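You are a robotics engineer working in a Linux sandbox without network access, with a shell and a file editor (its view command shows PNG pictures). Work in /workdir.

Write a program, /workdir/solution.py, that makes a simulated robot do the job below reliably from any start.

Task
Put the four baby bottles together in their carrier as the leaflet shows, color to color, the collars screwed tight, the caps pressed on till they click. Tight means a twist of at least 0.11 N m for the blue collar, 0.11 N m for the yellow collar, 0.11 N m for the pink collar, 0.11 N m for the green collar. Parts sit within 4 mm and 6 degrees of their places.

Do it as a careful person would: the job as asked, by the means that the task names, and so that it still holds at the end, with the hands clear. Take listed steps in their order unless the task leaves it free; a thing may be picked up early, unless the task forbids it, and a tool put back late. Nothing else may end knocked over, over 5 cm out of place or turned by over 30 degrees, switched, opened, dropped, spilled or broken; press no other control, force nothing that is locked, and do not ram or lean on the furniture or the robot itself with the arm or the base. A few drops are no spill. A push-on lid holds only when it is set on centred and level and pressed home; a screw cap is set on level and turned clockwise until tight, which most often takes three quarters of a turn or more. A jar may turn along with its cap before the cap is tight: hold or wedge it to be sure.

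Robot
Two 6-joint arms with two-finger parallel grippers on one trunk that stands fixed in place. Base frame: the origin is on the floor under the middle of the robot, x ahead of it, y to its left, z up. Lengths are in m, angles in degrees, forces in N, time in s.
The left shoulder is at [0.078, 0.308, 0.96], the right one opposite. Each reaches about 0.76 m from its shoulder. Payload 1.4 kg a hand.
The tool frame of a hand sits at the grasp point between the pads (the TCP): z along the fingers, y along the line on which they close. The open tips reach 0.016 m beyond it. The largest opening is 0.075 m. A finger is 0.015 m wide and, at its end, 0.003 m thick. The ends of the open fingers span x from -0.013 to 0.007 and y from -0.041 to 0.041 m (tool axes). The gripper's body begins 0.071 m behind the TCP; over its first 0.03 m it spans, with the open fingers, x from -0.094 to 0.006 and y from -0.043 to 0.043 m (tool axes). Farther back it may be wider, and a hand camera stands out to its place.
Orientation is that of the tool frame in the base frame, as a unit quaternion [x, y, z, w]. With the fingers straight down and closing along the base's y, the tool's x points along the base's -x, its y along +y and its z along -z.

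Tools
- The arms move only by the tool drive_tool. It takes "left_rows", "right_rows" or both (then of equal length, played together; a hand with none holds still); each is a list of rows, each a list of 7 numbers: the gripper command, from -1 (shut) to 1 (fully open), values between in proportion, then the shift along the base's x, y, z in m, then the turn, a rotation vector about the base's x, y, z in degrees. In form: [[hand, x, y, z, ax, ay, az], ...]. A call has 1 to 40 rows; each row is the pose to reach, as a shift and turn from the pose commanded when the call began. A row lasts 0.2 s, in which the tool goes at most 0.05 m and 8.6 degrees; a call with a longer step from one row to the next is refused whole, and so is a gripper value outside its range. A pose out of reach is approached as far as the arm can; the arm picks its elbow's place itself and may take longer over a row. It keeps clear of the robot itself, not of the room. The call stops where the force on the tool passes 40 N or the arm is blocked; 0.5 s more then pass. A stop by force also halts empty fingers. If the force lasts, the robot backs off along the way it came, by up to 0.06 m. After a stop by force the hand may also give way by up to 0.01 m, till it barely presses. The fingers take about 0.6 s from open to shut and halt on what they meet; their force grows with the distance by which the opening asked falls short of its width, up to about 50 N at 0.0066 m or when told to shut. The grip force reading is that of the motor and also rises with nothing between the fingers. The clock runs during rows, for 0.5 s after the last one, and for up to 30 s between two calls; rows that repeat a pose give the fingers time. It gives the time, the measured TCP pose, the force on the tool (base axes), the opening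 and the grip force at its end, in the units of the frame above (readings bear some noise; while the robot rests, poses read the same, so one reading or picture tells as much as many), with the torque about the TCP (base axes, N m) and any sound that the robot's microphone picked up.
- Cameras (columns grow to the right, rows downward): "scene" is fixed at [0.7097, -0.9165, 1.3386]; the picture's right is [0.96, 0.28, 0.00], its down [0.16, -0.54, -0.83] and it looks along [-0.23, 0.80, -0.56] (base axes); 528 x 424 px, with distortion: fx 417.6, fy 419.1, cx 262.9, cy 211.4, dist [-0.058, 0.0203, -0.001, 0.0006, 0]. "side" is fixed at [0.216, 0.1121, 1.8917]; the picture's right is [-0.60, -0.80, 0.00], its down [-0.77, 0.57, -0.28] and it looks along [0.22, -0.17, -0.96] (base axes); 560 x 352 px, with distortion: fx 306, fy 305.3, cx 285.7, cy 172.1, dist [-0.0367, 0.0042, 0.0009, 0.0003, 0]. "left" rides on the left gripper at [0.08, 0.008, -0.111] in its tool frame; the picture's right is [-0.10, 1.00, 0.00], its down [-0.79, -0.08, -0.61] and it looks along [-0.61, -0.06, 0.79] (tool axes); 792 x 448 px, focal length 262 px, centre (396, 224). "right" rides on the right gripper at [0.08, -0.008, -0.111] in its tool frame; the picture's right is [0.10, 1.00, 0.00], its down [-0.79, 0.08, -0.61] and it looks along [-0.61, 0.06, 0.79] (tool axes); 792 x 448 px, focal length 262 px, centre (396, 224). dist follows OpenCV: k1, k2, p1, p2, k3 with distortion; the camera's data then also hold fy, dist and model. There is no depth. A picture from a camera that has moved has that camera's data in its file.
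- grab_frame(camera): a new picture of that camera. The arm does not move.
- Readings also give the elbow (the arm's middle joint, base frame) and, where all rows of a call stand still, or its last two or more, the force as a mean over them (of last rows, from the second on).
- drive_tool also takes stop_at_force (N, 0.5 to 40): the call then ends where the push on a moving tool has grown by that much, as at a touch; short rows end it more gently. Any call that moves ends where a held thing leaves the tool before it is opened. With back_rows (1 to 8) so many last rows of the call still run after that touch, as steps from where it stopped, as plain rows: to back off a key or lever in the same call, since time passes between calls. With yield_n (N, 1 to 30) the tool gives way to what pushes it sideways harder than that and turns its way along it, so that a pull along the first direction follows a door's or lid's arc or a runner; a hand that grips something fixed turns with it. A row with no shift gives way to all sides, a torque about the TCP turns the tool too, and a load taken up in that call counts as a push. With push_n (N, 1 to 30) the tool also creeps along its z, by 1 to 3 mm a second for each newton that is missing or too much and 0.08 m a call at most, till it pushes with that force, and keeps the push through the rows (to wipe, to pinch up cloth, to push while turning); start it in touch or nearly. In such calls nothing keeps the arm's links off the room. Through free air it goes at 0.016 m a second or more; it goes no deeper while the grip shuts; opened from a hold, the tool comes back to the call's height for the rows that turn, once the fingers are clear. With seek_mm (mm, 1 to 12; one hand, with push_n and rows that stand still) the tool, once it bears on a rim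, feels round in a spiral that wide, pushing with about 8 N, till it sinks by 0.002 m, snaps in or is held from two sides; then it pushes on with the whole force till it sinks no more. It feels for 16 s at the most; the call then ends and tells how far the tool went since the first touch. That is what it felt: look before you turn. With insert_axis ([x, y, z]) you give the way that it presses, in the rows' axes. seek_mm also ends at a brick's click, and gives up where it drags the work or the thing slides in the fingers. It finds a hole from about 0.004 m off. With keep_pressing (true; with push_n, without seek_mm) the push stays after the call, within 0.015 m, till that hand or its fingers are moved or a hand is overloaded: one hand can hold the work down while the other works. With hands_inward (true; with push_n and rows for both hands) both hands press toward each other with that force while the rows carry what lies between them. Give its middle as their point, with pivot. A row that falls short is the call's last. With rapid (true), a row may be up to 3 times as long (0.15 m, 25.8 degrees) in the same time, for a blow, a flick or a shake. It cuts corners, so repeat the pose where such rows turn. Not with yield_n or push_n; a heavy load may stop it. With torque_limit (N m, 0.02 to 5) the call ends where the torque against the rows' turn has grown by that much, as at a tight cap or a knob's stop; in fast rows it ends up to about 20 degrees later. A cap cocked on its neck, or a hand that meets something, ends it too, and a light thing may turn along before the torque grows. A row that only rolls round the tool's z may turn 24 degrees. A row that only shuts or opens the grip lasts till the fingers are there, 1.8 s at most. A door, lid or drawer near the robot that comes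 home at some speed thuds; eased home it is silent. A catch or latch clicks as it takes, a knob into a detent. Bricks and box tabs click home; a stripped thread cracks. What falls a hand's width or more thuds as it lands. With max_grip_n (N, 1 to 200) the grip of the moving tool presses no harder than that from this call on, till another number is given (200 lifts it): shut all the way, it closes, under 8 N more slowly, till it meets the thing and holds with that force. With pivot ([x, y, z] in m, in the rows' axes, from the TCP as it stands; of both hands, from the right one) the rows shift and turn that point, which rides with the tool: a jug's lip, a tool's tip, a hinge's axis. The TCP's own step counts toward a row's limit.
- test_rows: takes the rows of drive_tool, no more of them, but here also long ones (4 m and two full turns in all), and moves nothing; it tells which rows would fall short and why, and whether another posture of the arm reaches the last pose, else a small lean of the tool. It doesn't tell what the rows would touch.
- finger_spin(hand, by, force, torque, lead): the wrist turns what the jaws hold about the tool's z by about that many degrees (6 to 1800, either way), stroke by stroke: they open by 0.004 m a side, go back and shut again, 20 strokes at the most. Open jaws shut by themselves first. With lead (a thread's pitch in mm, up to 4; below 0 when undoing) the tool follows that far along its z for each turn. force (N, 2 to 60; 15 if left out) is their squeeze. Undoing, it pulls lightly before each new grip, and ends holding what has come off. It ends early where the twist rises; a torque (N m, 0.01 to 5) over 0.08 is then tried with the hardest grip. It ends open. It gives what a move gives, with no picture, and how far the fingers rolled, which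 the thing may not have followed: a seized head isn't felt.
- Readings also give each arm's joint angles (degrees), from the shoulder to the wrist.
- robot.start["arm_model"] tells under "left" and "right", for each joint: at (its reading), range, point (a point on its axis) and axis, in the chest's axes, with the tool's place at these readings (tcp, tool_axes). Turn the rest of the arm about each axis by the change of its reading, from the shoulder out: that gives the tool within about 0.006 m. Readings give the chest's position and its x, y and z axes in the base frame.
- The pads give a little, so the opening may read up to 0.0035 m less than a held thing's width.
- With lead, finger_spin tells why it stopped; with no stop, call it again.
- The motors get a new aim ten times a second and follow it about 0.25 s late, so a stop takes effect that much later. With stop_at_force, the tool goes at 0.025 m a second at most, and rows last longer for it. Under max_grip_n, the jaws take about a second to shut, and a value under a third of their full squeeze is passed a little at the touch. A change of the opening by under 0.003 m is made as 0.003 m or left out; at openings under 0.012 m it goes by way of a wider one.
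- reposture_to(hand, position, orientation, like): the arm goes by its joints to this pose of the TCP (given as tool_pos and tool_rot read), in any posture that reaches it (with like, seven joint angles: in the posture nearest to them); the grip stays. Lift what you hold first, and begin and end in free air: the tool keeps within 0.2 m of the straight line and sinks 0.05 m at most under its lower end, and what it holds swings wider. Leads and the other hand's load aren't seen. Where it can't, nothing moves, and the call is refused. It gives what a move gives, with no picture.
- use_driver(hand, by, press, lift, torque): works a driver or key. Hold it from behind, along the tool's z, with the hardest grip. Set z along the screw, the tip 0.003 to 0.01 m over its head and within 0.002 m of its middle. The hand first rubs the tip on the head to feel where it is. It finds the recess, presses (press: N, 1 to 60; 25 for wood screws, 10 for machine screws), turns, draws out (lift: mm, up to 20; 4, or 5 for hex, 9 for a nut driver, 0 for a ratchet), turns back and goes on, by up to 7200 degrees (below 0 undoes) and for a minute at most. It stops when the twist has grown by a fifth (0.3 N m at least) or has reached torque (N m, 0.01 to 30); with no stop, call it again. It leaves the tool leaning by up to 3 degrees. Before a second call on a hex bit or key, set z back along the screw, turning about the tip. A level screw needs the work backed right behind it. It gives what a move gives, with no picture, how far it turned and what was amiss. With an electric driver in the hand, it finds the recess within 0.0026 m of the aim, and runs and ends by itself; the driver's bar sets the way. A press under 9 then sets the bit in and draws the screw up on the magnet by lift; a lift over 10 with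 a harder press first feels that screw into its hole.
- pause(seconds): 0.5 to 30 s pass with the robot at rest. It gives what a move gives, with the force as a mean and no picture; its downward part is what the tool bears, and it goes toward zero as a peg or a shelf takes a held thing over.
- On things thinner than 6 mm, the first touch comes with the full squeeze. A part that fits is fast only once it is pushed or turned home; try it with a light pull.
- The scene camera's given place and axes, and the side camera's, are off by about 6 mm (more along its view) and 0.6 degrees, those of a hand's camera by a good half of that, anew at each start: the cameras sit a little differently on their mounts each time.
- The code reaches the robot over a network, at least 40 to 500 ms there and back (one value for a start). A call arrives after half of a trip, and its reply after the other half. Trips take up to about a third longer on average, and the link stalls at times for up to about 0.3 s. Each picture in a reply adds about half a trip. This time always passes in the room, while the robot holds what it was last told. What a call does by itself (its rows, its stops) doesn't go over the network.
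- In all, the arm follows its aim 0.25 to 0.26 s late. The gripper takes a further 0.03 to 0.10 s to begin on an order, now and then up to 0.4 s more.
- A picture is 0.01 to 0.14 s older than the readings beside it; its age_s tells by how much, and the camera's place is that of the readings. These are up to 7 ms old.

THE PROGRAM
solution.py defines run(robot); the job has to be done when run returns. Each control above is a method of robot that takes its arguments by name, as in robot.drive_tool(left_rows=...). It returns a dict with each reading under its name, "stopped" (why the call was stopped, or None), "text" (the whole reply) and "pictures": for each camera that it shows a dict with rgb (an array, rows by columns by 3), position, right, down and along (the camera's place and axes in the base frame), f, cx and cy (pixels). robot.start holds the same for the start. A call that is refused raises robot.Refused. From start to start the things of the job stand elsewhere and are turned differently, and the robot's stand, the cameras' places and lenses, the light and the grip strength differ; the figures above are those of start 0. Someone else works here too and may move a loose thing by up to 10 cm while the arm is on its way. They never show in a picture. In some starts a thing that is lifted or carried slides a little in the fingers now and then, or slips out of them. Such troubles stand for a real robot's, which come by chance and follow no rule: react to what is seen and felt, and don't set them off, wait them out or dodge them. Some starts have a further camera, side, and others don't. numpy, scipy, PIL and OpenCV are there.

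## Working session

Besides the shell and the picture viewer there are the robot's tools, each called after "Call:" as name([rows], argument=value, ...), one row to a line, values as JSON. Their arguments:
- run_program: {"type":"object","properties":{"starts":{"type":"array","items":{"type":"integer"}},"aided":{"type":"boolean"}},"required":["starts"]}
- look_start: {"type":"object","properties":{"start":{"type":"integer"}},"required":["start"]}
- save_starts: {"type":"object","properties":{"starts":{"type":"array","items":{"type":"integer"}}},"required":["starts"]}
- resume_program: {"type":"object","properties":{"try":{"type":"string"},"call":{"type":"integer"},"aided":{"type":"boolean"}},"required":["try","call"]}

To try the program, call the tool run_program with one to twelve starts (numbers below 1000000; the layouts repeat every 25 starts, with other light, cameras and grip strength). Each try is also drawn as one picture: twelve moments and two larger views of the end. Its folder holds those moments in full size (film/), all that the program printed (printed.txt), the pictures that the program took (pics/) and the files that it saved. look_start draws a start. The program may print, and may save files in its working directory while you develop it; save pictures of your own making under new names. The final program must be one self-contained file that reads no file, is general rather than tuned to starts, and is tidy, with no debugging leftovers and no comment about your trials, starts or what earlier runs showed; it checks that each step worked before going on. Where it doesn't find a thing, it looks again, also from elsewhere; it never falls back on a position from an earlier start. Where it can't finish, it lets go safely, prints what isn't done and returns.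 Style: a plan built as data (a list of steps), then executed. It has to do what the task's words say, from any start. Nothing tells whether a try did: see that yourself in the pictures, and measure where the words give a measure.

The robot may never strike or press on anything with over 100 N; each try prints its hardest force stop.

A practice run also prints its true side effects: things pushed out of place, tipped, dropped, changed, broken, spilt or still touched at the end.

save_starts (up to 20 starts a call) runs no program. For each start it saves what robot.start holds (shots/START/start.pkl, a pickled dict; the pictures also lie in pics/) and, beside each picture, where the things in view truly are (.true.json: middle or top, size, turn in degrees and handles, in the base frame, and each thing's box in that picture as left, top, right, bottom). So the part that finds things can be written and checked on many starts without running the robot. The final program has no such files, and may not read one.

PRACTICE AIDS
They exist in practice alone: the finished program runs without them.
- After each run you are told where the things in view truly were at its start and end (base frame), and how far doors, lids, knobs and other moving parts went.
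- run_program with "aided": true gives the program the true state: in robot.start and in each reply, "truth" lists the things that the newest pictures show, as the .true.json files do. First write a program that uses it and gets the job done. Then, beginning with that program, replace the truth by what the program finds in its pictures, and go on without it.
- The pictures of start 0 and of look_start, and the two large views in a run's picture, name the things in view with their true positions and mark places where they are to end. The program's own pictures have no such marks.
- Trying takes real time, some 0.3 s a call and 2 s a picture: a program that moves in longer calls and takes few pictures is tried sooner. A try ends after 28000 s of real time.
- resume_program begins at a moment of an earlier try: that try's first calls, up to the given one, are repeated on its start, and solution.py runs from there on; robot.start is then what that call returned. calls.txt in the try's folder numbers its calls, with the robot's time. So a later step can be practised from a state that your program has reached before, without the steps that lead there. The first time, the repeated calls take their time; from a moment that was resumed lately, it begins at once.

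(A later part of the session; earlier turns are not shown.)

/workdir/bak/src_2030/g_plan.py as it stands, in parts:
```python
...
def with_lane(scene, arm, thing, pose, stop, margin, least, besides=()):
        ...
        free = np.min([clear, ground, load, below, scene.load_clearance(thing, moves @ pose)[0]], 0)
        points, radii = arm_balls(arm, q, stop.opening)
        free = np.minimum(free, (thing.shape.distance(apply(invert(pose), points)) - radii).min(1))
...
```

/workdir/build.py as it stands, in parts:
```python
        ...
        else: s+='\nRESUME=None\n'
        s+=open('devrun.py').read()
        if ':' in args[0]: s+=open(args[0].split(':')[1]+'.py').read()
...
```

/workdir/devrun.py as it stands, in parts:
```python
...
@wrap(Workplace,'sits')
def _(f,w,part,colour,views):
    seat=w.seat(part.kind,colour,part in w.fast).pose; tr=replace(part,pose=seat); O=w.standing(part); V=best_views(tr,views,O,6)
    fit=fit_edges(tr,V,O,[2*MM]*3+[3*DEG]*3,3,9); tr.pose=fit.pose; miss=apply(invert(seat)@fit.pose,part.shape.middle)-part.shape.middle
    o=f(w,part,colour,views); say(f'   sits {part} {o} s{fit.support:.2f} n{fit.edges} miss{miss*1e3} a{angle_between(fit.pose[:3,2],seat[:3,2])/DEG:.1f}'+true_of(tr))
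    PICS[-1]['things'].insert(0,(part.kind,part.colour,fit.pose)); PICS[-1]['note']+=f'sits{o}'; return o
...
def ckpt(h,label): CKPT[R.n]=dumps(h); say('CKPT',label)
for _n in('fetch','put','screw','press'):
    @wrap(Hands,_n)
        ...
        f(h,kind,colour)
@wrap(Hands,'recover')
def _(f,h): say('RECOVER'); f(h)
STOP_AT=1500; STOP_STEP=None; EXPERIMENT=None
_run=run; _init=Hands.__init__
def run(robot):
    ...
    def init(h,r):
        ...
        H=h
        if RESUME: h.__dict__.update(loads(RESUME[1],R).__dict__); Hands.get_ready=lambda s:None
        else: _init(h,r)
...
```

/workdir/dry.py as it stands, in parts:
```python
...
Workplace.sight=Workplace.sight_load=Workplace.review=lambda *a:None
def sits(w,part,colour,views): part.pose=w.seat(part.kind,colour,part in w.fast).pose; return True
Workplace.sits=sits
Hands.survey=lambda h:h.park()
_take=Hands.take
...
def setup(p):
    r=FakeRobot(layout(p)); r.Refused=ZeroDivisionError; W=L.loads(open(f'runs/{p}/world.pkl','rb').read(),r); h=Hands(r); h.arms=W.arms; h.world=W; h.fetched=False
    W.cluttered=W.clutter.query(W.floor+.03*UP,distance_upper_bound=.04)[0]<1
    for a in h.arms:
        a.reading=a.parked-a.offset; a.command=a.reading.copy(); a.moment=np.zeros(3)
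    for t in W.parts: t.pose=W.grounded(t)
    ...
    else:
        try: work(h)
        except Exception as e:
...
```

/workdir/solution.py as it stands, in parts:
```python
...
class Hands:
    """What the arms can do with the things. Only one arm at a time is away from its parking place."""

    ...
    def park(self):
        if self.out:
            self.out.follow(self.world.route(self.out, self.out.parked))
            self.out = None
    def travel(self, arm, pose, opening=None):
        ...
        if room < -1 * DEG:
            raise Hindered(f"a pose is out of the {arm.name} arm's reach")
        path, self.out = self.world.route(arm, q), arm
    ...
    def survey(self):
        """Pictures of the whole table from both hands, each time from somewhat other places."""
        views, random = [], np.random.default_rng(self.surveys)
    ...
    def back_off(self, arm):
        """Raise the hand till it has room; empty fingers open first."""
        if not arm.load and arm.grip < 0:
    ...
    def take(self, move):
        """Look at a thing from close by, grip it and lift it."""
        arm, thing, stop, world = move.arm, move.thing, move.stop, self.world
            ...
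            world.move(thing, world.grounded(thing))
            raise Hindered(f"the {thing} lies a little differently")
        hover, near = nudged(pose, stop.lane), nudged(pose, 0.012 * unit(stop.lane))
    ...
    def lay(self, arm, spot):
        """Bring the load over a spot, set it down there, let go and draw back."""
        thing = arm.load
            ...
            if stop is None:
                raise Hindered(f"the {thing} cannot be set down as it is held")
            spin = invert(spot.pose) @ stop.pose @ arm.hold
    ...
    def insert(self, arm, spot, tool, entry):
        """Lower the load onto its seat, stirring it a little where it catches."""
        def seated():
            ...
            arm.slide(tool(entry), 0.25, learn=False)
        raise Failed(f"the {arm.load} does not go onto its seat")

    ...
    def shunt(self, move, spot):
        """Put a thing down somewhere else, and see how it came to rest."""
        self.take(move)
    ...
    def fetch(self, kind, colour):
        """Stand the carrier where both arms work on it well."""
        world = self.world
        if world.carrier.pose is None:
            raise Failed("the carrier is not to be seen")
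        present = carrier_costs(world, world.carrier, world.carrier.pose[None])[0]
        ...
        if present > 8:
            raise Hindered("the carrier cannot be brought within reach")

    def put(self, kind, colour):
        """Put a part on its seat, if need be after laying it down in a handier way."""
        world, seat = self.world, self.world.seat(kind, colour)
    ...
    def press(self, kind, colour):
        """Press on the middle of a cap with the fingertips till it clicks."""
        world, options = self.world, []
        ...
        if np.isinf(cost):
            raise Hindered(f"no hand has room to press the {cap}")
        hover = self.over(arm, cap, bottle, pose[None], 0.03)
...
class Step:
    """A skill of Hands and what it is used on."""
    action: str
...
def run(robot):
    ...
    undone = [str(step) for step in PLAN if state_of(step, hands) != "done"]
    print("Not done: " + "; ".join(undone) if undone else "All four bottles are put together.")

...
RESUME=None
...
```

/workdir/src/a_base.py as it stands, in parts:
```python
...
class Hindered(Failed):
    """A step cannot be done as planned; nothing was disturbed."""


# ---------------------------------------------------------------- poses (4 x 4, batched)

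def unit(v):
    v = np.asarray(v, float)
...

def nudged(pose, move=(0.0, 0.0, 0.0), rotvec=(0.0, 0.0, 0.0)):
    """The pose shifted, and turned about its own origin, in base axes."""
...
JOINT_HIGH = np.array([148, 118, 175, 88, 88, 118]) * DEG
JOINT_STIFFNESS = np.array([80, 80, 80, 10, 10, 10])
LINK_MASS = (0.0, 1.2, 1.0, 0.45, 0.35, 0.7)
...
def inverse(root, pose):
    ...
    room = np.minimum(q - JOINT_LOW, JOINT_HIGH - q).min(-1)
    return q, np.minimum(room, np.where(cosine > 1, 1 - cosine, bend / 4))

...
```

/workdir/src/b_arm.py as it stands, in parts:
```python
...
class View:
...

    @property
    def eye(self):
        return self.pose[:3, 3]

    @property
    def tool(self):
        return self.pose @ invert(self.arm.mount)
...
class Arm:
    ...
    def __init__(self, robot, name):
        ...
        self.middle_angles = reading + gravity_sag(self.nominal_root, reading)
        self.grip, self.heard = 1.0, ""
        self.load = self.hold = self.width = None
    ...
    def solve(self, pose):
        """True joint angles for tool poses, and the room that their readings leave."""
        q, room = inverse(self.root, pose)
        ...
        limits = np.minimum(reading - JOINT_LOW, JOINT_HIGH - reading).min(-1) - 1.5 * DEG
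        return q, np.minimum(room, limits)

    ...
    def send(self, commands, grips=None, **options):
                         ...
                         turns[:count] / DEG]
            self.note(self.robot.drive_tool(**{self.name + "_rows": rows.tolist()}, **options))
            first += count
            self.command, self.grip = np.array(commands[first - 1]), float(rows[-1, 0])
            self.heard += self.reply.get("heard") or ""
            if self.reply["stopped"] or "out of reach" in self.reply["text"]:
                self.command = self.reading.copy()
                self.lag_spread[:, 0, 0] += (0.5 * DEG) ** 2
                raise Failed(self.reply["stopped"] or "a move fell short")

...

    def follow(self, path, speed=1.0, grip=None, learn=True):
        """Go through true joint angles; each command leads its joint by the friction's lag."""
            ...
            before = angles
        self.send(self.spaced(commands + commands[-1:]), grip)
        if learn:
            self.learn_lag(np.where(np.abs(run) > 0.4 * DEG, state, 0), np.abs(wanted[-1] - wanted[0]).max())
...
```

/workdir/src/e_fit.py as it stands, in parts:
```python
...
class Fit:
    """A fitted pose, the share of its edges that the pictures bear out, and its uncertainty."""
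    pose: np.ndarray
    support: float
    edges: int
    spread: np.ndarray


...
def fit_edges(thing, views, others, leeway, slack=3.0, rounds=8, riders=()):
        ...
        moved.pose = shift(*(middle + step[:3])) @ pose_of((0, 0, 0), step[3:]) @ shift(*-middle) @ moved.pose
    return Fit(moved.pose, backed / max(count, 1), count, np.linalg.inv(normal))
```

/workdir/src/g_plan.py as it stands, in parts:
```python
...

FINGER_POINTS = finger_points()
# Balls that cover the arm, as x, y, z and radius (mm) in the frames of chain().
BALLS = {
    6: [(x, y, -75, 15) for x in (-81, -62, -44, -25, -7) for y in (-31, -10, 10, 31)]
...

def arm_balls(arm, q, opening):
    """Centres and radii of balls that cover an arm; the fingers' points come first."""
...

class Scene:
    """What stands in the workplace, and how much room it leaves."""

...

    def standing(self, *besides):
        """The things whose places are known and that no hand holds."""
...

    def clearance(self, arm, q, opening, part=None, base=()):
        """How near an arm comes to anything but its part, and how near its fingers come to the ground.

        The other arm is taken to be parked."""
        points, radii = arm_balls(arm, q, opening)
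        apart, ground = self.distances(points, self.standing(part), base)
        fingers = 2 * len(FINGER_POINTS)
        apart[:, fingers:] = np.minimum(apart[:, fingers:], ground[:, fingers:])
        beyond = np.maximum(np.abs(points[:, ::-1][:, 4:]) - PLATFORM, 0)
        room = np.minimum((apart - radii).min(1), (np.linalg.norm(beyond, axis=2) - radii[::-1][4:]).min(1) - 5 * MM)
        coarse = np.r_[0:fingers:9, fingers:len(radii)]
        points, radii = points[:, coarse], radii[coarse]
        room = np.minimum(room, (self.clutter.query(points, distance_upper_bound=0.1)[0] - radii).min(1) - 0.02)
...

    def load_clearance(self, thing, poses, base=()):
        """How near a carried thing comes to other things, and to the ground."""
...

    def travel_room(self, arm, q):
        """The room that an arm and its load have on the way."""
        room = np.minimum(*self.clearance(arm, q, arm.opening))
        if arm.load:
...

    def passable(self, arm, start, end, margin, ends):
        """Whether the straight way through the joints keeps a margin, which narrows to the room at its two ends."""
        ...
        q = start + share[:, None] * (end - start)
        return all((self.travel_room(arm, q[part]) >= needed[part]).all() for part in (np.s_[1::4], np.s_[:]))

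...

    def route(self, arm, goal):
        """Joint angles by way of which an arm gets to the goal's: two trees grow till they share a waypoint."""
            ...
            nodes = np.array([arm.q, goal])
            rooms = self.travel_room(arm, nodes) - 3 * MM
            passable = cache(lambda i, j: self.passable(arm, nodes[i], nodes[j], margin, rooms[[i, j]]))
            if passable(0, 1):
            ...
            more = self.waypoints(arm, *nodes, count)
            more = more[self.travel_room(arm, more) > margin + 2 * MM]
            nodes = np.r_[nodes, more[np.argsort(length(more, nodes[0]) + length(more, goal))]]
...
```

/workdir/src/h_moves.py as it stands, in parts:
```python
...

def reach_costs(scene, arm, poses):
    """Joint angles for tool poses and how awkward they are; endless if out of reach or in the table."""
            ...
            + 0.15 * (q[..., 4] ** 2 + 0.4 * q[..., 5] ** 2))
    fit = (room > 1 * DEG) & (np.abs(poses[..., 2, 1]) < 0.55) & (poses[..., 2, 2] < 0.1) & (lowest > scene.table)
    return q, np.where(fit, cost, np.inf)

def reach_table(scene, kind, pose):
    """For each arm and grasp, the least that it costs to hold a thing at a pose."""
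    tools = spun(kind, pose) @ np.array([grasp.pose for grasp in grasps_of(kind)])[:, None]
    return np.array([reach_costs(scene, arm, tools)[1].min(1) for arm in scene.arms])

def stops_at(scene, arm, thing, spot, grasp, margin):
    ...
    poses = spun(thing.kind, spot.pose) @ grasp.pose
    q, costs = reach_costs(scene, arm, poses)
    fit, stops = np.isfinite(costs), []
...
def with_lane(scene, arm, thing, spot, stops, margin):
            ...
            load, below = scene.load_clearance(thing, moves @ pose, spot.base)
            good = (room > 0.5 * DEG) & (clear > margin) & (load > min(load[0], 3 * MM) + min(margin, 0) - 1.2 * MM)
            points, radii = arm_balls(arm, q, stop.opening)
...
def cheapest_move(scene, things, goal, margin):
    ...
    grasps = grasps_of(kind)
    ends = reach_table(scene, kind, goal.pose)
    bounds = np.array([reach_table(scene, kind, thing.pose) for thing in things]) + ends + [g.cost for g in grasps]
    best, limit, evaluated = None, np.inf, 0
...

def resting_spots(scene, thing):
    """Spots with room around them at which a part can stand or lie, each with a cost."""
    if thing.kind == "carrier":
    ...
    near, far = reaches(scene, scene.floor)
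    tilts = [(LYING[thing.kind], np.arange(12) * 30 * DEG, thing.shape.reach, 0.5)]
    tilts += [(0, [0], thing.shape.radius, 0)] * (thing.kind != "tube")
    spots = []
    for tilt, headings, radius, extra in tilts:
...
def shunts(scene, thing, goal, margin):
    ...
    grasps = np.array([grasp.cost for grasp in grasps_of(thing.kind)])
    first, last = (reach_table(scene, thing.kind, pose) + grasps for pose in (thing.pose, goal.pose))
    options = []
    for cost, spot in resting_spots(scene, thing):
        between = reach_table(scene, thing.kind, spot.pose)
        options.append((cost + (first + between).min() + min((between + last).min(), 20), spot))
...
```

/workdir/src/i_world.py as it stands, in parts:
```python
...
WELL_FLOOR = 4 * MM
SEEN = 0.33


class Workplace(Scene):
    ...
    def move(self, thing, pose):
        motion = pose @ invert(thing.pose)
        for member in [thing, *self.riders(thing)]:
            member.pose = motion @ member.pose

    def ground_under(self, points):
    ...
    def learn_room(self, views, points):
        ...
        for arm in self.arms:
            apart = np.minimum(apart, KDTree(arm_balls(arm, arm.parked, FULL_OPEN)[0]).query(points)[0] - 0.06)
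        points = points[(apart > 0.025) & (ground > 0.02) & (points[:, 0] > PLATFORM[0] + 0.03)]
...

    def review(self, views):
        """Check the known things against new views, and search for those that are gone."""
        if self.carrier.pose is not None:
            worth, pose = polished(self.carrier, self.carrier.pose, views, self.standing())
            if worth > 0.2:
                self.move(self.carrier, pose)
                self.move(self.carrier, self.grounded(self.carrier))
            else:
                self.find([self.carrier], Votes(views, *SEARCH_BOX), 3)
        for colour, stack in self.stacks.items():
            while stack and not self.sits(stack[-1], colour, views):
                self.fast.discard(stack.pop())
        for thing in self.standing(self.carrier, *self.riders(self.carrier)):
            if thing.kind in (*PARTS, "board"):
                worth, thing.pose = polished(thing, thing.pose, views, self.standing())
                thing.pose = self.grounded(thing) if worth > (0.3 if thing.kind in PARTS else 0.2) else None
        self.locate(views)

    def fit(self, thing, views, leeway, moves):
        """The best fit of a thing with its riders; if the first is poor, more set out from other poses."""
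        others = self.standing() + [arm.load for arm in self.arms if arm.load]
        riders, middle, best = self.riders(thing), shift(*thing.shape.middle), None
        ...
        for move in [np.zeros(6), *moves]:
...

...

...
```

```bash
cd /workdir; cat > t36.py <<'E'
from pics import *
from lib import *
import re
np.set_printoptions(precision=0,suppress=True,linewidth=190)
out,qr=pickle.load(open('runs/025_start100/probe.pkl','rb')); r=FakeRobot(100); a,b=Arm(r,'left'),Arm(r,'right'); a.root=a.nominal_root; b.root=b.nominal_root
def seg(p,A,B):
    t=np.clip((p-A)@(B-A)/((B-A)@(B-A)),0,1); return np.linalg.norm(p-A-t[:,None]*(B-A),axis=1)
nf=2*len(FINGER_POINTS); nh=nf+len(BALLS[6])+4
def feats(q):
    pts,rad=arm_balls(a,q,.045); F=chain(a.root,q); h,rh=pts[:nh],rad[:nh]
    plat=np.linalg.norm(np.maximum(np.abs(pts)-PLATFORM,0),axis=1)-rad; plat[-4:]=1
    col=seg(h,F[0,:3,3]-[0,0,.1],F[0,:3,3]-[0,0,.02])-rh; up=seg(h,F[1,:3,3],F[2,:3,3])-rh
    o,ro=arm_balls(b,qr,.075); oth=(np.linalg.norm(pts[:,None]-o,axis=2)-rad[:,None]-ro).min(1)
    return np.array([plat.min(),col.min(),up.min(),oth.min()]),[int(x.argmin())-nf for x in(plat,col,up,oth)]
D=[];OK=[]
for m,q,t in out:
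    x=re.search(r"\(row (\d+): ([^;]*); short by ([\d.]+) m",t); k=int(x[1])-1 if x else len(q)
    if k==0: continue
    OK+=[feats(z)[0] for z in q[:k]]
    if x and 'meet' in x[2]:
        s=np.linalg.norm(np.diff(forward(a.root,q[k-1:k+1])[:,:3,3],axis=0)); f=np.clip(1-float(x[3])/s,-1,1); z=q[k-1]+f*(q[k]-q[k-1]); D.append(('other' in x[2],*feats(z),z,feats(q[k])[0]))
OK=np.array(OK)*1e3; print('min among OK',OK.min(0),np.percentile(OK,1,axis=0))
pickle.dump((D,OK),open('tmp/self.pkl','wb'))
for d in sorted(D,key=lambda d:(d[0],d[1][0]))[::2]: print(int(d[0]),d[4]*1e3,d[2],d[3]/DEG)
E
OMP_NUM_THREADS=1 python t36.py
```

```text
min among OK [-11.  34.  25.  -8.] [-1. 60. 41. 28.]
0 [-15. 130. 137. 377.] [26, 26, 26, 33] [-42.  20. 135.  19. -16. -15.]
0 [-10.  26.  54. 491.] [26, 26, 34, 42] [ 17. -40. 170.   8.  10.  -5.]
0 [-11.  79.  95. 521.] [26, 26, 26, 42] [ 24.   3. 151.   7.  18.   2.]
0 [ -6. 211. 171. 281.] [26, 26, 34, 33] [-58.  18. 135.   6.   4. -43.]
0 [ -6.  38.  58. 430.] [26, 26, 34, 42] [ 40. -40. 170.   8.  11. -10.]
0 [ -7. 177. 139. 317.] [26, 26, 34, -21] [-51.   5. 146. -16.   3.  -8.]
0 [ -3.  67.  72. 400.] [26, 26, 34, -21] [-37. -29. 166.  -1.  13. -11.]
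0 [ -7. 169. 142. 377.] [26, 26, 34, -5] [-41.   8. 145. -11.   8. -18.]
0 [  0.  52.  50. 379.] [-117, 26, 26, -21] [-61. -46. 161.  30.  -6. -29.]
0 [  0.  91.  76. 323.] [-224, -115, -16, 33] [-62.  -6. 139.  66.   2.  75.]
0 [  0. 338. 210.  72.] [-234, 26, 34, -21] [-87.  21. 109.  11. -18. -36.]
0 [ -6.  95.  88. 505.] [26, 26, 34, 42] [ -9.   7. 161. -20.  12.   6.]
0 [  1.  61.  48. 509.] [26, 26, 34, 42] [ 11. -33. 172.   4. -16.  29.]
0 [ -6. 129.  97. 452.] [26, 34, 34, -18] [-27.  18. 158. -39.  20. -14.]
0 [  3. 105.  73. 474.] [26, 26, 34, 26] [ -1. -23. 166.  15.  -9. -52.]
0 [  0. 136. 116. 475.] [26, 26, 34, -1] [-19.  11. 154. -19.  17. -23.]
0 [  5.  62.  35. 293.] [-113, 26, 26, 33] [-72. -20. 142.  42.  -7.  -1.]
0 [  6.  31.  54. 507.] [26, 26, 26, 42] [ -5.   5. 155.  21.   9.  10.]
0 [  6.  62.  43. 502.] [26, 26, 23, 26] [ -7. -68. 168.  40. -35. -48.]
0 [  4.  79.  62. 430.] [-115, -1, -1, 33] [-36. -28. 147.  58.  -1.  57.]
0 [  2. 105.  85. 516.] [26, 26, 34, 42] [  9.   4. 163. -25. -15.  -3.]
0 [  8.  69.  75. 401.] [26, 26, 26, -21] [-34. -12. 155.  16.  17.  16.]
0 [  3.  80.  49. 505.] [26, 34, 34, 34] [-15.  -2. 172. -30. -32. -42.]
0 [  6. 125.  90. 520.] [26, 34, 34, 42] [ 49.  -1. 162. -28.  18. -11.]
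0 [  3.  52.  45. 474.] [-99, 26, 26, 42] [ 26. -25. 152.  53.  27.  44.]
0 [  4. 126. 139. 549.] [26, 26, 26, 43] [ 46.  11. 146.  -1.  23.  -5.]
0 [  8.  31.  46. 464.] [26, 26, 30, -21] [-20. -54. 168.  28.   6.  23.]
0 [  5. 101.  69. 526.] [26, 34, 34, 42] [ 32.   3. 166. -27.  -2. -24.]
0 [  4.  98.  88. 567.] [-133, 26, 26, 43] [ 45.  30. 130.  40.   9.  -1.]
0 [  1.  54.  34. 498.] [-113, 26, 26, 42] [-13.  13. 140.  46.  -2. -10.]
0 [  9. 255. 210. 260.] [-55, -113, 34, 35] [-58.  35. 101.  69.  20.  98.]
0 [  6.  86.  67. 520.] [-113, 26, 26, 42] [ 21.   3. 140.  54.  11.  34.]
0 [ 10. 206. 197. 272.] [26, 26, 26, 33] [-56.  33. 113.  28.  14.   3.]
0 [ 12.  94.  79. 401.] [-113, 26, 26, -16] [-34.  -3. 147.  25.  23. -23.]
0 [  8.  55.  56. 429.] [-1, 26, 26, 33] [-35.  -5. 153.  22.   4. -14.]
0 [  9.  88.  52. 538.] [-231, 26, 26, 43] [ 20.  14. 132.  55.  -4.   4.]
0 [ 13. 185. 165. 170.] [-69, 26, 26, 33] [-79.   9. 123.  24. -27.  -1.]
0 [ 12. 162. 144. 304.] [-94, -1, 16, 33] [-61. -10. 138.  45.   0.  66.]
0 [ 11.  85.  81. 497.] [-133, 26, 26, 42] [ 14. -25. 159.  30.  -8. -43.]
0 [ 10. 112. 101. 455.] [-151, 26, 26, 42] [ 47. -20. 156.  28.   9. -50.]
0 [ 12. 250. 198. 153.] [-64, 26, 26, 33] [-71.  28.  99.  50.  -6.  30.]
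0 [ 12. 125. 115. 527.] [-113, -15, 26, 42] [ 22.   6. 137.  52.  -0.  46.]
0 [ 10.  79.  59. 498.] [-115, -19, -5, 3] [ -4. -26. 145.  67.  11. 104.]
0 [ 13. 137. 109. 507.] [11, 26, 34, 42] [ 56.  -5. 156.   8.  21. -51.]
0 [ 14. 231. 198. 261.] [26, 26, 26, 33] [-57.  40. 102.  40.  17. -11.]
0 [ 13. 225. 200. 283.] [-231, -134, 34, 26] [-50.  29. 118.  49.   1. -84.]
0 [ 15. 126. 109. 286.] [-63, 26, 26, 33] [-67. -11. 144.  26. -13.  36.]
0 [ 14.  62.  48. 511.] [-231, 26, 26, 42] [  2.   2. 145.  42. -10. -24.]
0 [ 18.  65.  70. 447.] [26, 26, 26, 33] [-31. -18. 161.  15.  -9.  26.]
0 [ 15. 105.  66. 516.] [-231, 26, 26, 26] [ 11.   6. 135.  58.  11. -22.]
0 [ 11. 109.  96. 390.] [-199, -133, 19, 26] [-28. -13. 144.  53. -14. -78.]
0 [  9.  67.  41. 514.] [-231, 26, 26, 42] [ 23.   0. 138.  49.  -8. -15.]
0 [ 19.  74.  34. 297.] [-231, 26, 26, 33] [-70. -18. 136.  55.   5.   0.]
0 [ 17. 121.  86. 363.] [0, 34, 34, -139] [-43.  -2. 162. -22.  15.  96.]
0 [ 12. 111.  95. 499.] [-69, -1, 16, 42] [ 15. -17. 148.  47.  -3.  73.]
0 [ 18.  42.  34. 387.] [-113, 26, 26, -21] [-34. -41. 157.  29.  26.  19.]
0 [ 17. 130.  95. 397.] [-133, 23, 34, 26] [-14. -14. 160.  19.  15. -81.]
0 [ 15. 132. 128. 305.] [16, 26, 34, 33] [-59.   6. 150.  -0. -15.  30.]
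0 [ 16. 116.  84. 363.] [0, 34, 34, 33] [-51.   9. 162. -33.  -2.  62.]
0 [ 11.  80.  63. 456.] [-209, 15, 15, 26] [ 15. -30. 153.  53.   9. -74.]
0 [ 11. 109. 112. 437.] [-231, -133, -119, 26] [-11.   7. 139.  51. -14. -68.]
0 [ 16. 114. 119. 490.] [-152, -162, 7, 26] [  4.   8. 143.  50.  -8. -99.]
0 [ 20. 120.  96. 390.] [26, 26, 34, 33] [-44.   3. 160. -10.   6.  35.]
0 [ 14.  41.  35. 507.] [-113, 26, 26, 42] [ -5.  12. 146.  33.  12.   3.]
0 [ 17. 112. 126. 474.] [-133, -133, 19, 26] [  4.   7. 145.  42.  -9. -76.]
0 [ 15. 114. 100. 511.] [-91, -15, 16, 42] [  2.  -7. 144.  51. -14.  65.]
0 [ 17. 121. 132. 534.] [-133, -133, 19, 42] [ 25.   9. 142.  42.  -9. -61.]
0 [ 18. 115. 126. 515.] [-19, -17, 4, 42] [  6.   6. 150.  38.  24. 102.]
0 [ 19. 124. 119. 411.] [-113, -113, 26, 34] [-36.  11. 132.  59.  -5.  44.]
0 [ 16.  31.  36. 504.] [-119, 26, 26, 42] [ 23.  -6. 154.  27.   4.  11.]
0 [ 17. 144. 155. 434.] [-21, -15, 34, 34] [-32.  18. 141.  34.   0.  72.]
0 [ 22.  62.  41. 456.] [-179, 19, 21, 26] [ 14. -72. 164.  50.  -3. -62.]
0 [ 22. 189. 165. 296.] [-7, 26, 34, 33] [-56.  17. 137.   6.   7.  36.]
0 [ 20. 129.  93. 503.] [0, 24, 34, 34] [-14.  -6. 160.  16.   0.  96.]
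0 [ 19.  65.  37. 519.] [-169, 26, 26, 42] [ 28.   1. 139.  49.  10.  -6.]
0 [ 25.  60.  54. 431.] [-187, 26, 26, 42] [ 36. -53. 160.  37.  -3. -35.]
0 [ 34.  76.  31. 461.] [-231, 26, 26, 42] [ 33. -27. 138.  64.   9.  18.]
0 [ 38.  56.  31. 354.] [-113, 26, 26, 33] [-86. -46. 150.  50. -28.  15.]
0 [ 36.  52.  51. 501.] [-119, 26, 26, 26] [  9. -33. 163.  22.  23. -23.]
0 [ 39.  37.  37. 421.] [26, 26, 26, -21] [-36. -66. 163.  34.   3.  23.]
0 [ 37.  60.  47. 418.] [-113, 26, 26, -18] [-41. -43. 155.  32.   0. -26.]
0 [ 42.  67.  33. 328.] [-115, -113, 26, 33] [-71. -24. 138.  74.  -9.  15.]
0 [ 45.  67.  26. 500.] [-113, -51, 26, 34] [-13. -39. 141.  71.  -6.  16.]
0 [ 46.  52.  40. 456.] [26, 26, 26, 42] [ 33. -30. 154.  24.   6.  -9.]
0 [ 44.  77.  31. 497.] [-113, 26, 26, 42] [ 15. -24. 138.  58. -19.   5.]
0 [ 53.  64.  47. 499.] [26, 26, 26, 24] [-12. -31. 148.  38. -48. -31.]
0 [ 58.  62.  41. 382.] [-113, -179, -169, 33] [-69. -44. 140.  76. -12. -35.]
0 [ 65.  64.  37. 339.] [-116, 26, 26, -21] [-55. -39. 144.  36.   6.   0.]
0 [ 68.  58.  37. 519.] [26, 26, 26, 42] [  7. -43. 152.  27.   1.   3.]
0 [ 68.  62.  26. 401.] [-113, 26, 26, 33] [-69. -58. 147.  59. -29.  12.]
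0 [ 74.  62.  40. 474.] [26, 26, 26, 42] [ 24. -38. 149.  30. -22.  -6.]
0 [ 76.  60.  37. 509.] [26, 26, 26, 42] [  8. -29. 147.  32. -23.  -0.]
0 [ 82.  74.  39. 466.] [-113, -99, 26, 33] [-27. -41. 133.  79.  -6.  14.]
0 [ 88.  82.  36. 410.] [-231, 26, 26, -21] [-22. -35. 134.  63.  36.  12.]
0 [ 93.  89.  25. 517.] [-113, 26, 26, 34] [ -2. -38. 134.  71. -34. -12.]
0 [130.  64.  36. 450.] [26, 26, 26, -21] [-25. -54. 140.  46.   9.  -6.]
1 [ 35. 418. 210.  41.] [-231, 34, 34, 16] [-76.  46.  81. -10.   2. -71.]
1 [ 44. 398. 168.  30.] [-231, 26, 26, -20] [-74.  53.  43.  63.  27. -14.]
1 [ 68. 393. 210.  -5.] [-136, 34, 34, 26] [ -77.   46.   89.  -32.    3. -101.]
1 [ 99. 384. 210.   2.] [-113, 34, 34, -146] [-89.  25.  94.   2. -13.  46.]
```

```bash
cd /workdir; cp -r src bak/src_2140; python - <<'E'
import pickle,numpy as np
D,OK=pickle.load(open('tmp/self.pkl','rb'))
F=np.array([d[4] for d in D])*1e3
for th in([22,62,44,35],[22,64,46,40],[20,60,42,35],[24,66,48,42]):
    m=(F-th).min(1); print(th,'uncovered',np.sort(m[m>0]).round(0),'ok rejected',((OK-th).min(1)<0).mean().round(3))
for d,f in zip(D,F):
    if (f-[22,62,44,35]).min()>0: print(d[0],f.round(),d[2],np.degrees(d[3]).round())
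E
```

```text
[22, 62, 44, 35] uncovered [1. 1. 1. 2. 6. 9.] ok rejected 0.11
[22, 64, 46, 40] uncovered [1. 1. 7.] ok rejected 0.117
[20, 60, 42, 35] uncovered [ 0.  0.  0.  1.  1.  2.  3.  3.  3.  4.  6. 11.] ok rejected 0.097
[24, 66, 48, 42] uncovered [5.] ok rejected 0.133
False [ 61.  65.  45. 482.] [-225, 26, 26, 42] [ 21. -33. 146.  39. -17. -25.]
True [ 35. 418. 210.  41.] [-231, 34, 34, 16] [-76.  46.  81. -10.   2. -71.]
False [ 39.  78.  53. 386.] [-113, 16, 16, -139] [-72. -65. 154.  54.   5.  62.]
False [ 59.  73.  45. 455.] [-116, 26, 26, -15] [-22. -29. 142.  49.   8. -16.]
False [ 53.  64.  47. 499.] [26, 26, 26, 24] [-12. -31. 148.  38. -48. -31.]
False [ 23. 182. 171. 284.] [-7, 26, 26, 33] [-57.  20. 127.  29.   1.  34.]
```

```bash
cd /workdir; python - <<'E'
import re
def sub(f,a,b,n=1):
    s=open(f'src/{f}.py').read(); assert s.count(a)>=1,(f,a); assert n==0 or s.count(a)==n,(f,a,s.count(a)); open(f'src/{f}.py','w').write(s.replace(a,b))
sub('a_base','''    """A step cannot be done as planned; nothing was disturbed."""
''','''    """A step cannot be done as planned; nothing was disturbed."""


class Cramped(Hindered):
    """No plan for a step leaves as much room as was asked for."""
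''')
sub('a_base','''def nudged(pose''','''def rigid(pose):
    """The pose, rid of the rounding errors that products of poses gather."""
    return pose_of(pose[:3, 3], rotvec_of(pose))


def nudged(pose''')
sub('a_base','np.minimum(room, np.where(cosine > 1, 1 - cosine, bend / 4))','np.minimum(room, (bend - LEAST_BEND) / 2.5 + np.minimum(1 - cosine, 0))')
sub('a_base','JOINT_STIFFNESS =','LEAST_BEND = 20 * DEG\nJOINT_STIFFNESS =')
sub('b_arm','''        """True joint angles for tool poses, and the room that their readings leave."""''','''        """True joint angles for tool poses, and the room that they and their readings leave."""''')
sub('b_arm','return q, np.minimum(room, limits)','return q, np.min([room, limits, inverse(self.nominal_root, pose)[1]], 0)')
sub('b_arm','''        self.grip, self.heard = 1.0, ""''','''        self.grip, self.heard, self.shunned = 1.0, "", []''')
sub('b_arm','''            self.note(self.robot.drive_tool(**{self.name + "_rows": rows.tolist()}, **options))
''','''            try:
                self.note(self.robot.drive_tool(**{self.name + "_rows": rows.tolist()}, **options))
            except self.robot.Refused as refusal:
                raise Hindered(f"a move was refused: {refusal}") from refusal
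''')
sub('b_arm','''raise Failed(self.reply["stopped"] or "a move fell short")''','''raise Failed(self.reply["stopped"]) if self.reply["stopped"] else Hindered("a move fell short")''')
sub('b_arm','''        self.send(self.spaced(commands + commands[-1:]), grip)
''','''        rows = self.spaced(commands + commands[-1:])
        late = np.arange(len(rows)) >= min(3, len(rows) - 4)
        self.send(rows, np.where(late, self.grip if opening is None else grip_for(opening), self.grip))
''')
sub('b_arm','def follow(self, path, speed=1.0, grip=None, learn=True):','def follow(self, path, speed=1.0, opening=None, learn=True):')
sub('e_fit','return Fit(moved.pose, backed / max(count, 1), count, np.linalg.inv(normal))','return Fit(rigid(moved.pose), backed / max(count, 1), count)')
sub('e_fit','''    """A fitted pose, the share of its edges that the pictures bear out, and its uncertainty."""
    pose: np.ndarray
    support: float
    edges: int
    spread: np.ndarray
''','''    """A fitted pose, the share of its edge points that the pictures bear out, and how many were in sight."""
    pose: np.ndarray
    support: float
    edges: int
''')
s=open('src/g_plan.py').read()
i=s.index('def arm_balls'); j=s.index('class Scene')
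s=s[:i]+'''def arm_balls(root, q, opening, finger=FINGER_POINTS):
    """Centres and radii of balls that cover an arm; the fingers' points come first."""
    frames = chain(root, q)
    finger = finger + [0, opening / 2, 0]
    groups = [(6, np.c_[np.r_[finger, finger * [1, -1, 1]], np.zeros(2 * len(finger))])]
    groups += [(link, np.array(balls) * MM) for link, balls in BALLS.items()]
    return (np.concatenate([apply(frames[..., link, :, :], balls[:, :3]) for link, balls in groups], -2),
            np.concatenate([balls[:, 3] for _, balls in groups]))


def body_room(arm, other, q, opening):
    """How far an arm keeps from where it would halt short of the platform, itself or the parked other arm."""
    corners = FINGER_POINTS[ConvexHull(FINGER_POINTS).vertices[::2]]
    points, radii = arm_balls(arm.nominal_root, q - arm.offset, opening, corners)
    hand, upper_arm = np.s_[:-len(BALLS[2] + BALLS[1])], np.s_[:-len(BALLS[1])]
    gaps = np.linalg.norm(np.maximum(np.abs(points) - PLATFORM, 0), axis=2) - radii
    room = gaps[:, upper_arm].min(1) - 0.022
    frames = chain(arm.nominal_root, q - arm.offset)
    for link, low, high, reserve in ((0, -0.1, -0.02, 0.062), (1, 0, LINKS[1, 2], 0.045)):
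        local = apply(invert(frames[:, link]), points[:, hand])
        local[..., 2] -= local[..., 2].clip(low, high)
        room = np.minimum(room, (np.linalg.norm(local, axis=2) - radii[hand]).min(1) - reserve)
    centres, sizes = arm_balls(other.nominal_root, other.parked - other.offset, FULL_OPEN, corners)
    close = np.linalg.norm(frames[:, 6, None, :3, 3] - centres, axis=2).min(1) < 0.3
    gaps = np.linalg.norm(points[close, :, None] - centres, axis=3) - radii[:, None] - sizes
    room[close] = np.minimum(room[close], gaps.min((1, 2), initial=1) - 0.038)
    return room


'''+s[j:]
i=s.index('    def clearance'); j=s.index('    def load_clearance')
s=s[:i]+'''    def clearance(self, arm, q, opening, part=None, base=()):
        """How near an arm comes to anything but its part, and how near its fingers come to the ground."""
        points, radii = arm_balls(arm.root, q, opening)
        apart, ground = self.distances(points, self.standing(part), base)
        fingers = 2 * len(FINGER_POINTS)
        apart[:, fingers:] = np.minimum(apart[:, fingers:], ground[:, fingers:])
        coarse = np.r_[0:fingers:9, fingers:len(radii)]
        clutter = self.clutter.query(points[:, coarse], distance_upper_bound=0.1)[0] - radii[coarse] - 0.02
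        body = body_room(arm, self.arms[arm is self.arms[0]], q, opening)
        return np.min([(apart - radii).min(1), clutter.min(1), body], 0).clip(max=AMPLE), ground[:, :fingers].min(1)

'''+s[j:]
open('src/g_plan.py','w').write(s)
sub('h_moves','arm_balls(arm, q, stop.opening)','arm_balls(arm.root, q, stop.opening)')
sub('i_world','arm_balls(arm, arm.parked, FULL_OPEN)','arm_balls(arm.root, arm.parked, FULL_OPEN)')
E
cat > t37.py <<'E'
from dry import *
from scipy.spatial import ConvexHull
print(L.FINGER_POINTS[ConvexHull(L.FINGER_POINTS).vertices]*1e3)
r=FakeRobot(0); h=Hands(r); W=h.world
for a in h.arms:
    a.opening=FULL_OPEN; prev=a.parked
    for (x,y,z),yaw,pitch,roll in SURVEY+(((.25,.42,.98),15,0,0),):
        q,room=a.solve(tool_pose((x,y*a.side,z),yaw*a.side,pitch,roll*a.side))
        print(a.name,round(room/DEG,1),(W.travel_room(a,np.linspace(prev,q,30)).min()*1e3).round(),(W.travel_room(a,q[None])*1e3).round(),q/DEG); prev=q
E
OMP_NUM_THREADS=1 python t37.py
```

```text
[[ -5.5   0.   16.5]
 [  6.3   0.   16.5]
 [ -5.5   2.5  16.5]
 [  6.3   2.5  16.5]
 [-88.    0.  -52. ]
 [-88.   24.  -52. ]
 [  6.3  24.  -52. ]
 [-88.    0.  -61. ]
 [  6.3   0.  -61. ]
 [-88.   24.  -61. ]
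 [  6.3  24.  -61. ]]
left 16.6 30.0 [30.] [30.9 13.5 97.4 69.9 -0.4 30.9]
left 13.8 30.0 [30.] [39.6 15.6 92.4 72.7 -0.5 29.6]
left 8.8 30.0 [30.] [ 19.8  26.2  58.7  77.7 -17.7  37.7]
left 11.0 30.0 [30.] [ -7.9 -52.2 136.6  66.9   6.1 105.5]
left 37.2 30.0 [30.] [-46.2 -10.5 127.1  24.1  -3.5  59.9]
left 6.4 30.0 [30.] [-0.8 19.8 90.1 80.1 44.3 73. ]
left 7.3 30.0 [30.] [-36.7  41.4  53.4  73.6  16.4  41.5]
left 27.7 30.0 [30.] [ 11.6  13.4 103.8  27.   27.9   2.2]
left 6.6 30.0 [30.] [-34.6  35.6  51.7  70.5  -9.7 -67.8]
left 25.5 30.0 [30.] [-35.1  16.2  98.1  30.5 -18.4 -54.3]
left 20.2 30.0 [30.] [-30.4 -33.9 144.   26.8 -10.5 -96.3]
left 10.2 30.0 [30.] [ 13.   30.6  74.   76.3  -0.2 -57. ]
left 5.2 30.0 [30.] [ 39.3  44.3  48.3  78.3   1.9 -15.8]
left 18.5 30.0 [30.] [41.5 27.8 80.8 44.4 21.9 31.2]
left 11.3 30.0 [30.] [ 29.4  -0.8 106.3  75.2  -0.4  14.4]
right 16.6 30.0 [30.] [-30.9  13.5  97.4  69.9   0.4 -30.9]
right 13.8 30.0 [30.] [-39.6  15.6  92.4  72.7   0.5 -29.6]
right 8.8 30.0 [30.] [-19.8  26.2  58.7  77.7  17.7 -37.7]
right 11.0 30.0 [30.] [   7.9  -52.2  136.6   66.9   -6.1 -105.5]
right 37.2 30.0 [30.] [ 46.2 -10.5 127.1  24.1   3.5 -59.9]
right 6.4 30.0 [30.] [  0.8  19.8  90.1  80.1 -44.3 -73. ]
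right 7.3 30.0 [30.] [ 36.7  41.4  53.4  73.6 -16.4 -41.5]
right 27.7 30.0 [30.] [-11.6  13.4 103.8  27.  -27.9  -2.2]
right 6.6 30.0 [30.] [34.6 35.6 51.7 70.5  9.7 67.8]
right 25.5 30.0 [30.] [35.1 16.2 98.1 30.5 18.4 54.3]
right 20.2 30.0 [30.] [ 30.4 -33.9 144.   26.8  10.5  96.3]
right 10.2 30.0 [30.] [-13.   30.6  74.   76.3   0.2  57. ]
right 5.2 30.0 [30.] [-39.3  44.3  48.3  78.3  -1.9  15.8]
right 18.5 30.0 [30.] [-41.5  27.8  80.8  44.4 -21.9 -31.2]
right 11.3 30.0 [30.] [-29.4  -0.8 106.3  75.2   0.4 -14.4]
```

```bash
cd /workdir; cat > ed.py <<'E'
def sub(f,a,b,n=1):
    s=open(f'src/{f}.py').read(); assert s.count(a)>=1,(f,a); assert n==0 or s.count(a)==n,(f,a,s.count(a)); open(f'src/{f}.py','w').write(s.replace(a,b))
def between(f,a,b,new):
    s=open(f'src/{f}.py').read(); i=s.index(a); j=s.index(b,i) if b else len(s); open(f'src/{f}.py','w').write(s[:i]+new+s[j:])
E
python - <<'E'
from ed import *
sub('g_plan','''    corners = FINGER_POINTS[ConvexHull(FINGER_POINTS).vertices[::2]]
''','')
sub('g_plan','opening, corners)','opening, FINGER_CORNERS)')
sub('g_plan','FULL_OPEN, corners)','FULL_OPEN, FINGER_CORNERS)')
sub('g_plan','FINGER_POINTS = finger_points()\n','FINGER_POINTS = finger_points()\nFINGER_CORNERS = MM * np.array([(-5.5, 2.5, 16.5), (6.3, 2.5, 16.5), (-88, 24, -52), (6.3, 24, -52)])\n')
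sub('h_moves','''    fit = (room > 1 * DEG)''','''    for hover in arm.shunned:
        cost += 1.5 * ((np.abs(poses - hover)[..., :3, :3].max((-2, -1)) < 0.25)
                       & (np.linalg.norm((poses - hover)[..., :2, 3], axis=-1) < 0.025))
    fit = (room > 0)''')
sub('h_moves','''def reach_costs(''','''def joint_spare(margin):
    """The room to ask of the joints where the hand is asked to keep a margin."""
    return max(margin, 0) / MM * 0.8 * DEG


def reach_costs(''')
sub('h_moves','''def reach_costs(scene, arm, poses):''','''def reach_costs(scene, arm, poses, margin):''')
sub('h_moves','fit = (room > 0) & (np.abs(poses[..., 2, 1]) < 0.55) & (poses[..., 2, 2] < 0.1) & (lowest > scene.table)\n    return q, np.where(fit, cost, np.inf)','fit = (room > joint_spare(margin)) & (np.abs(poses[..., 2, 1]) < 0.55) & (poses[..., 2, 2] < 0.1)\n    return q, np.where(fit & (lowest > scene.table), cost, np.inf)')
sub('h_moves','def reach_table(scene, kind, pose):','def reach_table(scene, kind, pose, margin):')
sub('h_moves','reach_costs(scene, arm, tools)','reach_costs(scene, arm, tools, margin)')
sub('h_moves','q, costs = reach_costs(scene, arm, poses)','q, costs = reach_costs(scene, arm, poses, margin)')
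sub('h_moves','good = (room > 0.5 * DEG) & (clear > margin) & (load','good = (room > joint_spare(margin)) & (clear > margin)\n            good &= (load')
sub('h_moves','good &= (load > min(load[0], 3 * MM) + min(margin, 0) - 1.2 * MM)','good &= load > np.clip(load[0], -3 * MM, 3 * MM) + min(margin, 0) - 1.2 * MM')
sub('h_moves','reach_table(scene, kind, goal.pose)','reach_table(scene, kind, goal.pose, margin)')
sub('h_moves','np.array([reach_table(scene, kind, thing.pose) for thing in things]) + ends + [g.cost for g in grasps]','np.array([reach_table(scene, kind, thing.pose, margin) for thing in things]) + ends\n    bounds += [grasp.cost for grasp in grasps]')
sub('h_moves','reach_table(scene, thing.kind, pose) + grasps','reach_table(scene, thing.kind, pose, margin) + grasps')
sub('h_moves','reach_table(scene, thing.kind, spot.pose)','reach_table(scene, thing.kind, spot.pose, margin)')
sub('h_moves','''def resting_spots(scene, thing):
    """Spots with room around them at which a part can stand or lie, each with a cost."""''','''def resting_spots(scene, thing, leaning_too=False):
    """Spots with room around them at which a part can stand or lie, or else topple, each with a cost."""''')
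sub('h_moves','''    tilts = [(LYING[thing.kind], np.arange(12) * 30 * DEG, thing.shape.reach, 0.5)]
    tilts += [(0, [0], thing.shape.radius, 0)] * (thing.kind != "tube")
''','''    around = np.arange(12) * 30 * DEG
    tilts = [(LYING[thing.kind], around, thing.shape.reach, 0.5)]
    tilts += [(0, [0], thing.shape.radius, 0)] * (thing.kind != "tube")
    tilts += [(tilt, around, thing.shape.reach, cost) for tilt, cost in ((55, 5), (25, 8), (125, 8))] * leaning_too
''')

sub('i_world','''        motion = pose @ invert(thing.pose)
        for member in [thing, *self.riders(thing)]:
            member.pose = motion @ member.pose
''','''        for rider in self.riders(thing):
            rider.pose = rigid(pose @ invert(thing.pose) @ rider.pose)
        thing.pose = rigid(pose)
''')
between('i_world','    def review(','    def fit(','''    def review(self, views):
        """Check the known things against new views, and search for those that are gone."""
        if self.carrier.pose is not None:
            worth, pose = polished(self.carrier, self.carrier.pose, views, self.standing())
            if worth > 0.2:
                self.move(self.carrier, pose)
                self.move(self.carrier, self.grounded(self.carrier))
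            else:
                self.find([self.carrier], Votes(views, *SEARCH_BOX), 3)
        for colour, stack in self.stacks.items():
            while stack and not self.sits(stack[-1], colour, views, 1.5):
                stack.pop()
        for thing in self.standing(self.carrier, *self.riders(self.carrier)):
            if thing.kind in (*PARTS, "board"):
                worth, thing.pose = polished(thing, thing.pose, views, self.standing())
                thing.pose = self.grounded(thing) if worth > (0.3 if thing.kind in PARTS else 0.2) else None
        self.locate(views)
        for kind, (colour, stack) in product(PARTS, self.stacks.items()):
            if len(stack) == PARTS.index(kind) and self.carrier.pose is not None:
                seat = self.seat(kind, colour).pose
                stack += [part for part in self.loose(kind, colour) if part.pose is not None
                          and np.linalg.norm((part.pose - seat)[:3, 3]) < 0.01 and self.sits(part, colour, views)][:1]
        self.fast &= set(self.riders(self.carrier))

''')
sub('i_world','''            fit.support *= fit.edges / (fit.edges + 8)
            if best is None or fit.support > best.support + 0.04:
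                best = fit
            if best.support > 0.5:
                break''','''            fit.support *= fit.edges / (fit.edges + 8)
            if best is None or fit.support > best.support + 0.04:
                best = fit
            if best.support > (0.6 if thing.kind == "tube" else 0.5):
                break''')
between('i_world','    def sight(','    def sight_load(','''    def shown(self, thing, views):
        """How many edge points of a thing and its riders the views would show."""
        others = self.standing() + [arm.load for arm in self.arms if arm.load]
        return sum(len(joint_contour(view, thing, self.riders(thing), others)[0]) for view in views)

    def sight(self, thing, views):
        """Correct a standing thing's pose from near views, unless they show too little of it."""
        if self.shown(thing, views) < FEW_EDGES:
            return False
        upright, middle = thing.tilt < 2.5 * DEG, shift(*thing.shape.middle)
        if upright:
            self.move(thing, nudged(thing.pose @ middle, rotvec=np.cross(thing.pose[:3, 2], UP)) @ invert(middle))
        tilt = (0.3 if upright else 2.5) * DEG
        moves = [[size * np.cos(angle), size * np.sin(angle), 0, 0, 0, 0]
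                 for size in (3.5 * MM, 7 * MM) for angle in np.arange(6) * 60 * DEG + 150 * size]
        fit = self.fit(thing, views, [2.5 * MM, 2.5 * MM, 1 * MM, tilt, tilt, 2.5 * DEG], moves)
        if fit.support < SEEN:
            raise Failed(f"the {thing} is not where it was")
        self.move(thing, fit.pose)
        return True

''')
sub('i_world','''        slips = np.random.default_rng(0).normal(0, np.linspace(0.5, 2, 30)[:, None] * [3 * MM, 3 * MM, 7 * DEG])
''','''        slips = np.random.default_rng(0).normal(0, np.geomspace(0.5, 4, 90)[:, None] * [3 * MM, 3 * MM, 7 * DEG])
''')
between('i_world','    def sits(',None,'''    def sits(self, part, colour, views, leniency=1.0):
        """Whether the views show a part on its seat; if so, it is taken to be just there."""
        low, high = SEATS[part.kind][1] * MM, SEATS[part.kind][part in self.fast] * MM
        base = self.seat(part.kind, colour).base[0]
        with suppress(Failed):
            self.sight(base, best_views(base, views, self.standing(*self.riders(base)), 4))
        seat, others = self.seat(part.kind, colour, True).pose, self.standing(part)
        trials = [replace(part, pose=seat @ shift(z=rise)) for rise in np.arange(0, high - low + MM, 3 * MM)]
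        views = best_views(trials[0], views, others, 6)
        fit = max((fit_edges(trial, views, others, [2 * MM] * 3 + [3 * DEG] * 3, 3, 9) for trial in trials),
                  key=attrgetter("support"))
        miss = apply(invert(seat) @ fit.pose, part.shape.middle) - part.shape.middle
        rise = np.clip(miss[2], 0, high - low)
        error = max(np.abs(miss - rise * UP).max() / (3 * MM), angle_between(fit.pose[:3, 2], seat[:3, 2]) / (5 * DEG))
        if fit.edges < FEW_EDGES or fit.support * leniency < SEEN or error > leniency:
            return False
        part.pose = seat @ shift(*miss[:2] * (part.kind == "bottle"), rise)
        return True

    def viewpoints(self, arm, thing):
        """Poses from which a hand's camera sees a thing well, the handiest first, each from a new side."""
        heading = np.arctan2(*(thing.middle - arm.root[:3, 3])[1::-1]) / DEG
        poses = np.array([tool_pose((0, 0, 0), heading + swing, lean, roll)
                          for swing, lean, roll in product((0, -40, 40), (10, 30, 50), (0, -50, 50))])
        cameras = poses @ arm.mount
        rays = cameras[:, :3, :3] @ unit([0, -0.35, 1])
        poses[:, :3, 3] = thing.middle - (0.22 + thing.shape.reach) * rays - cameras[:, :3, 3]
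        q, costs = reach_costs(self, arm, poses, 4 * MM)
        costs += np.where(self.travel_room(arm, q) > 0.015, np.abs(rays[:, 2] + 0.7), np.inf)
        points = apply(thing.pose, thing.shape.surface(thing.shape.reach / 2)[0])
        for k in np.flatnonzero(np.isfinite(costs)):
            eye = (poses[k] @ arm.mount)[:3, 3]
            costs[k] += 4 * sum(blocked(other, eye, points, 0).mean() for other in self.standing(thing)
                                if other.kind in PARTS and other not in self.riders(thing))
        while np.isfinite(costs).any():
            yield poses[costs.argmin()]
            costs[rays @ rays[costs.argmin()] > np.cos(25 * DEG)] = np.inf
''')
sub('i_world','SEEN = 0.33\n','SEEN = 0.33\nFEW_EDGES = 40\n')
E
cat > src/j_skills.py <<'E'


# ---------------------------------------------------------------- skills

# For the left arm (the right one mirrors them): the tool's position, heading, lean and roll.
SURVEY = (((0.30, 0.47, 0.95), 25, 0, 25), ((0.28, 0.51, 0.96), -25, 0, -35), ((0.42, 0.51, 1.06), 65, 25, 80),
          ((0.24, 0.30, 1.00), -20, 30, 95), ((0.34, 0.08, 0.97), -40, 40, 65), ((0.37, 0.21, 0.97), -100, 45, -30),
          ((0.41, 0.02, 0.96), -90, 20, -10), ((0.49, 0.31, 0.96), -30, 45, -30), ((0.45, 0.02, 1.02), -10, 25, -45),
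          ((0.45, 0.05, 0.96), -5, 40, -30), ((0.31, 0.14, 0.98), -15, 45, -85), ((0.44, 0.35, 0.95), 5, 0, -65),
          ((0.40, 0.56, 0.96), 25, 10, -30), ((0.44, 0.58, 0.95), 0, 35, -5))
SQUEEZE = {"carrier": 45, "bottle": 15, "tube": 12, "nipple": 6, "collar": 15, "cap": 12}
MARGINS = np.array([4, 2, 0.5, -1.5, -3]) * MM
STIR = np.linspace(0, 2 * np.pi, 9)
NOTCH = 6 * DEG
THREAD = 720 * DEG
TIGHT = 0.135


class Hands:
    """What the arms can do with the things. Only one arm at a time is away from its parking place."""

    def __init__(self, robot):
        self.arms = [Arm(robot, name) for name in ("left", "right")]
        self.world = Workplace(self.arms)
        self.out, self.goal, self.margin, self.surveys = None, None, MARGINS[0], 0

    # ------------------------------------------------------------ getting about and looking

    def park(self):
        if self.out:
            self.out.follow(self.world.route(self.out, self.out.parked))
            self.out = None

    def travel(self, arm, pose, opening=None):
        if self.out is not arm:
            self.park()
        q, room = arm.solve(pose)
        if room < -1 * DEG:
            raise Hindered(f"a pose is out of the {arm.name} arm's reach")
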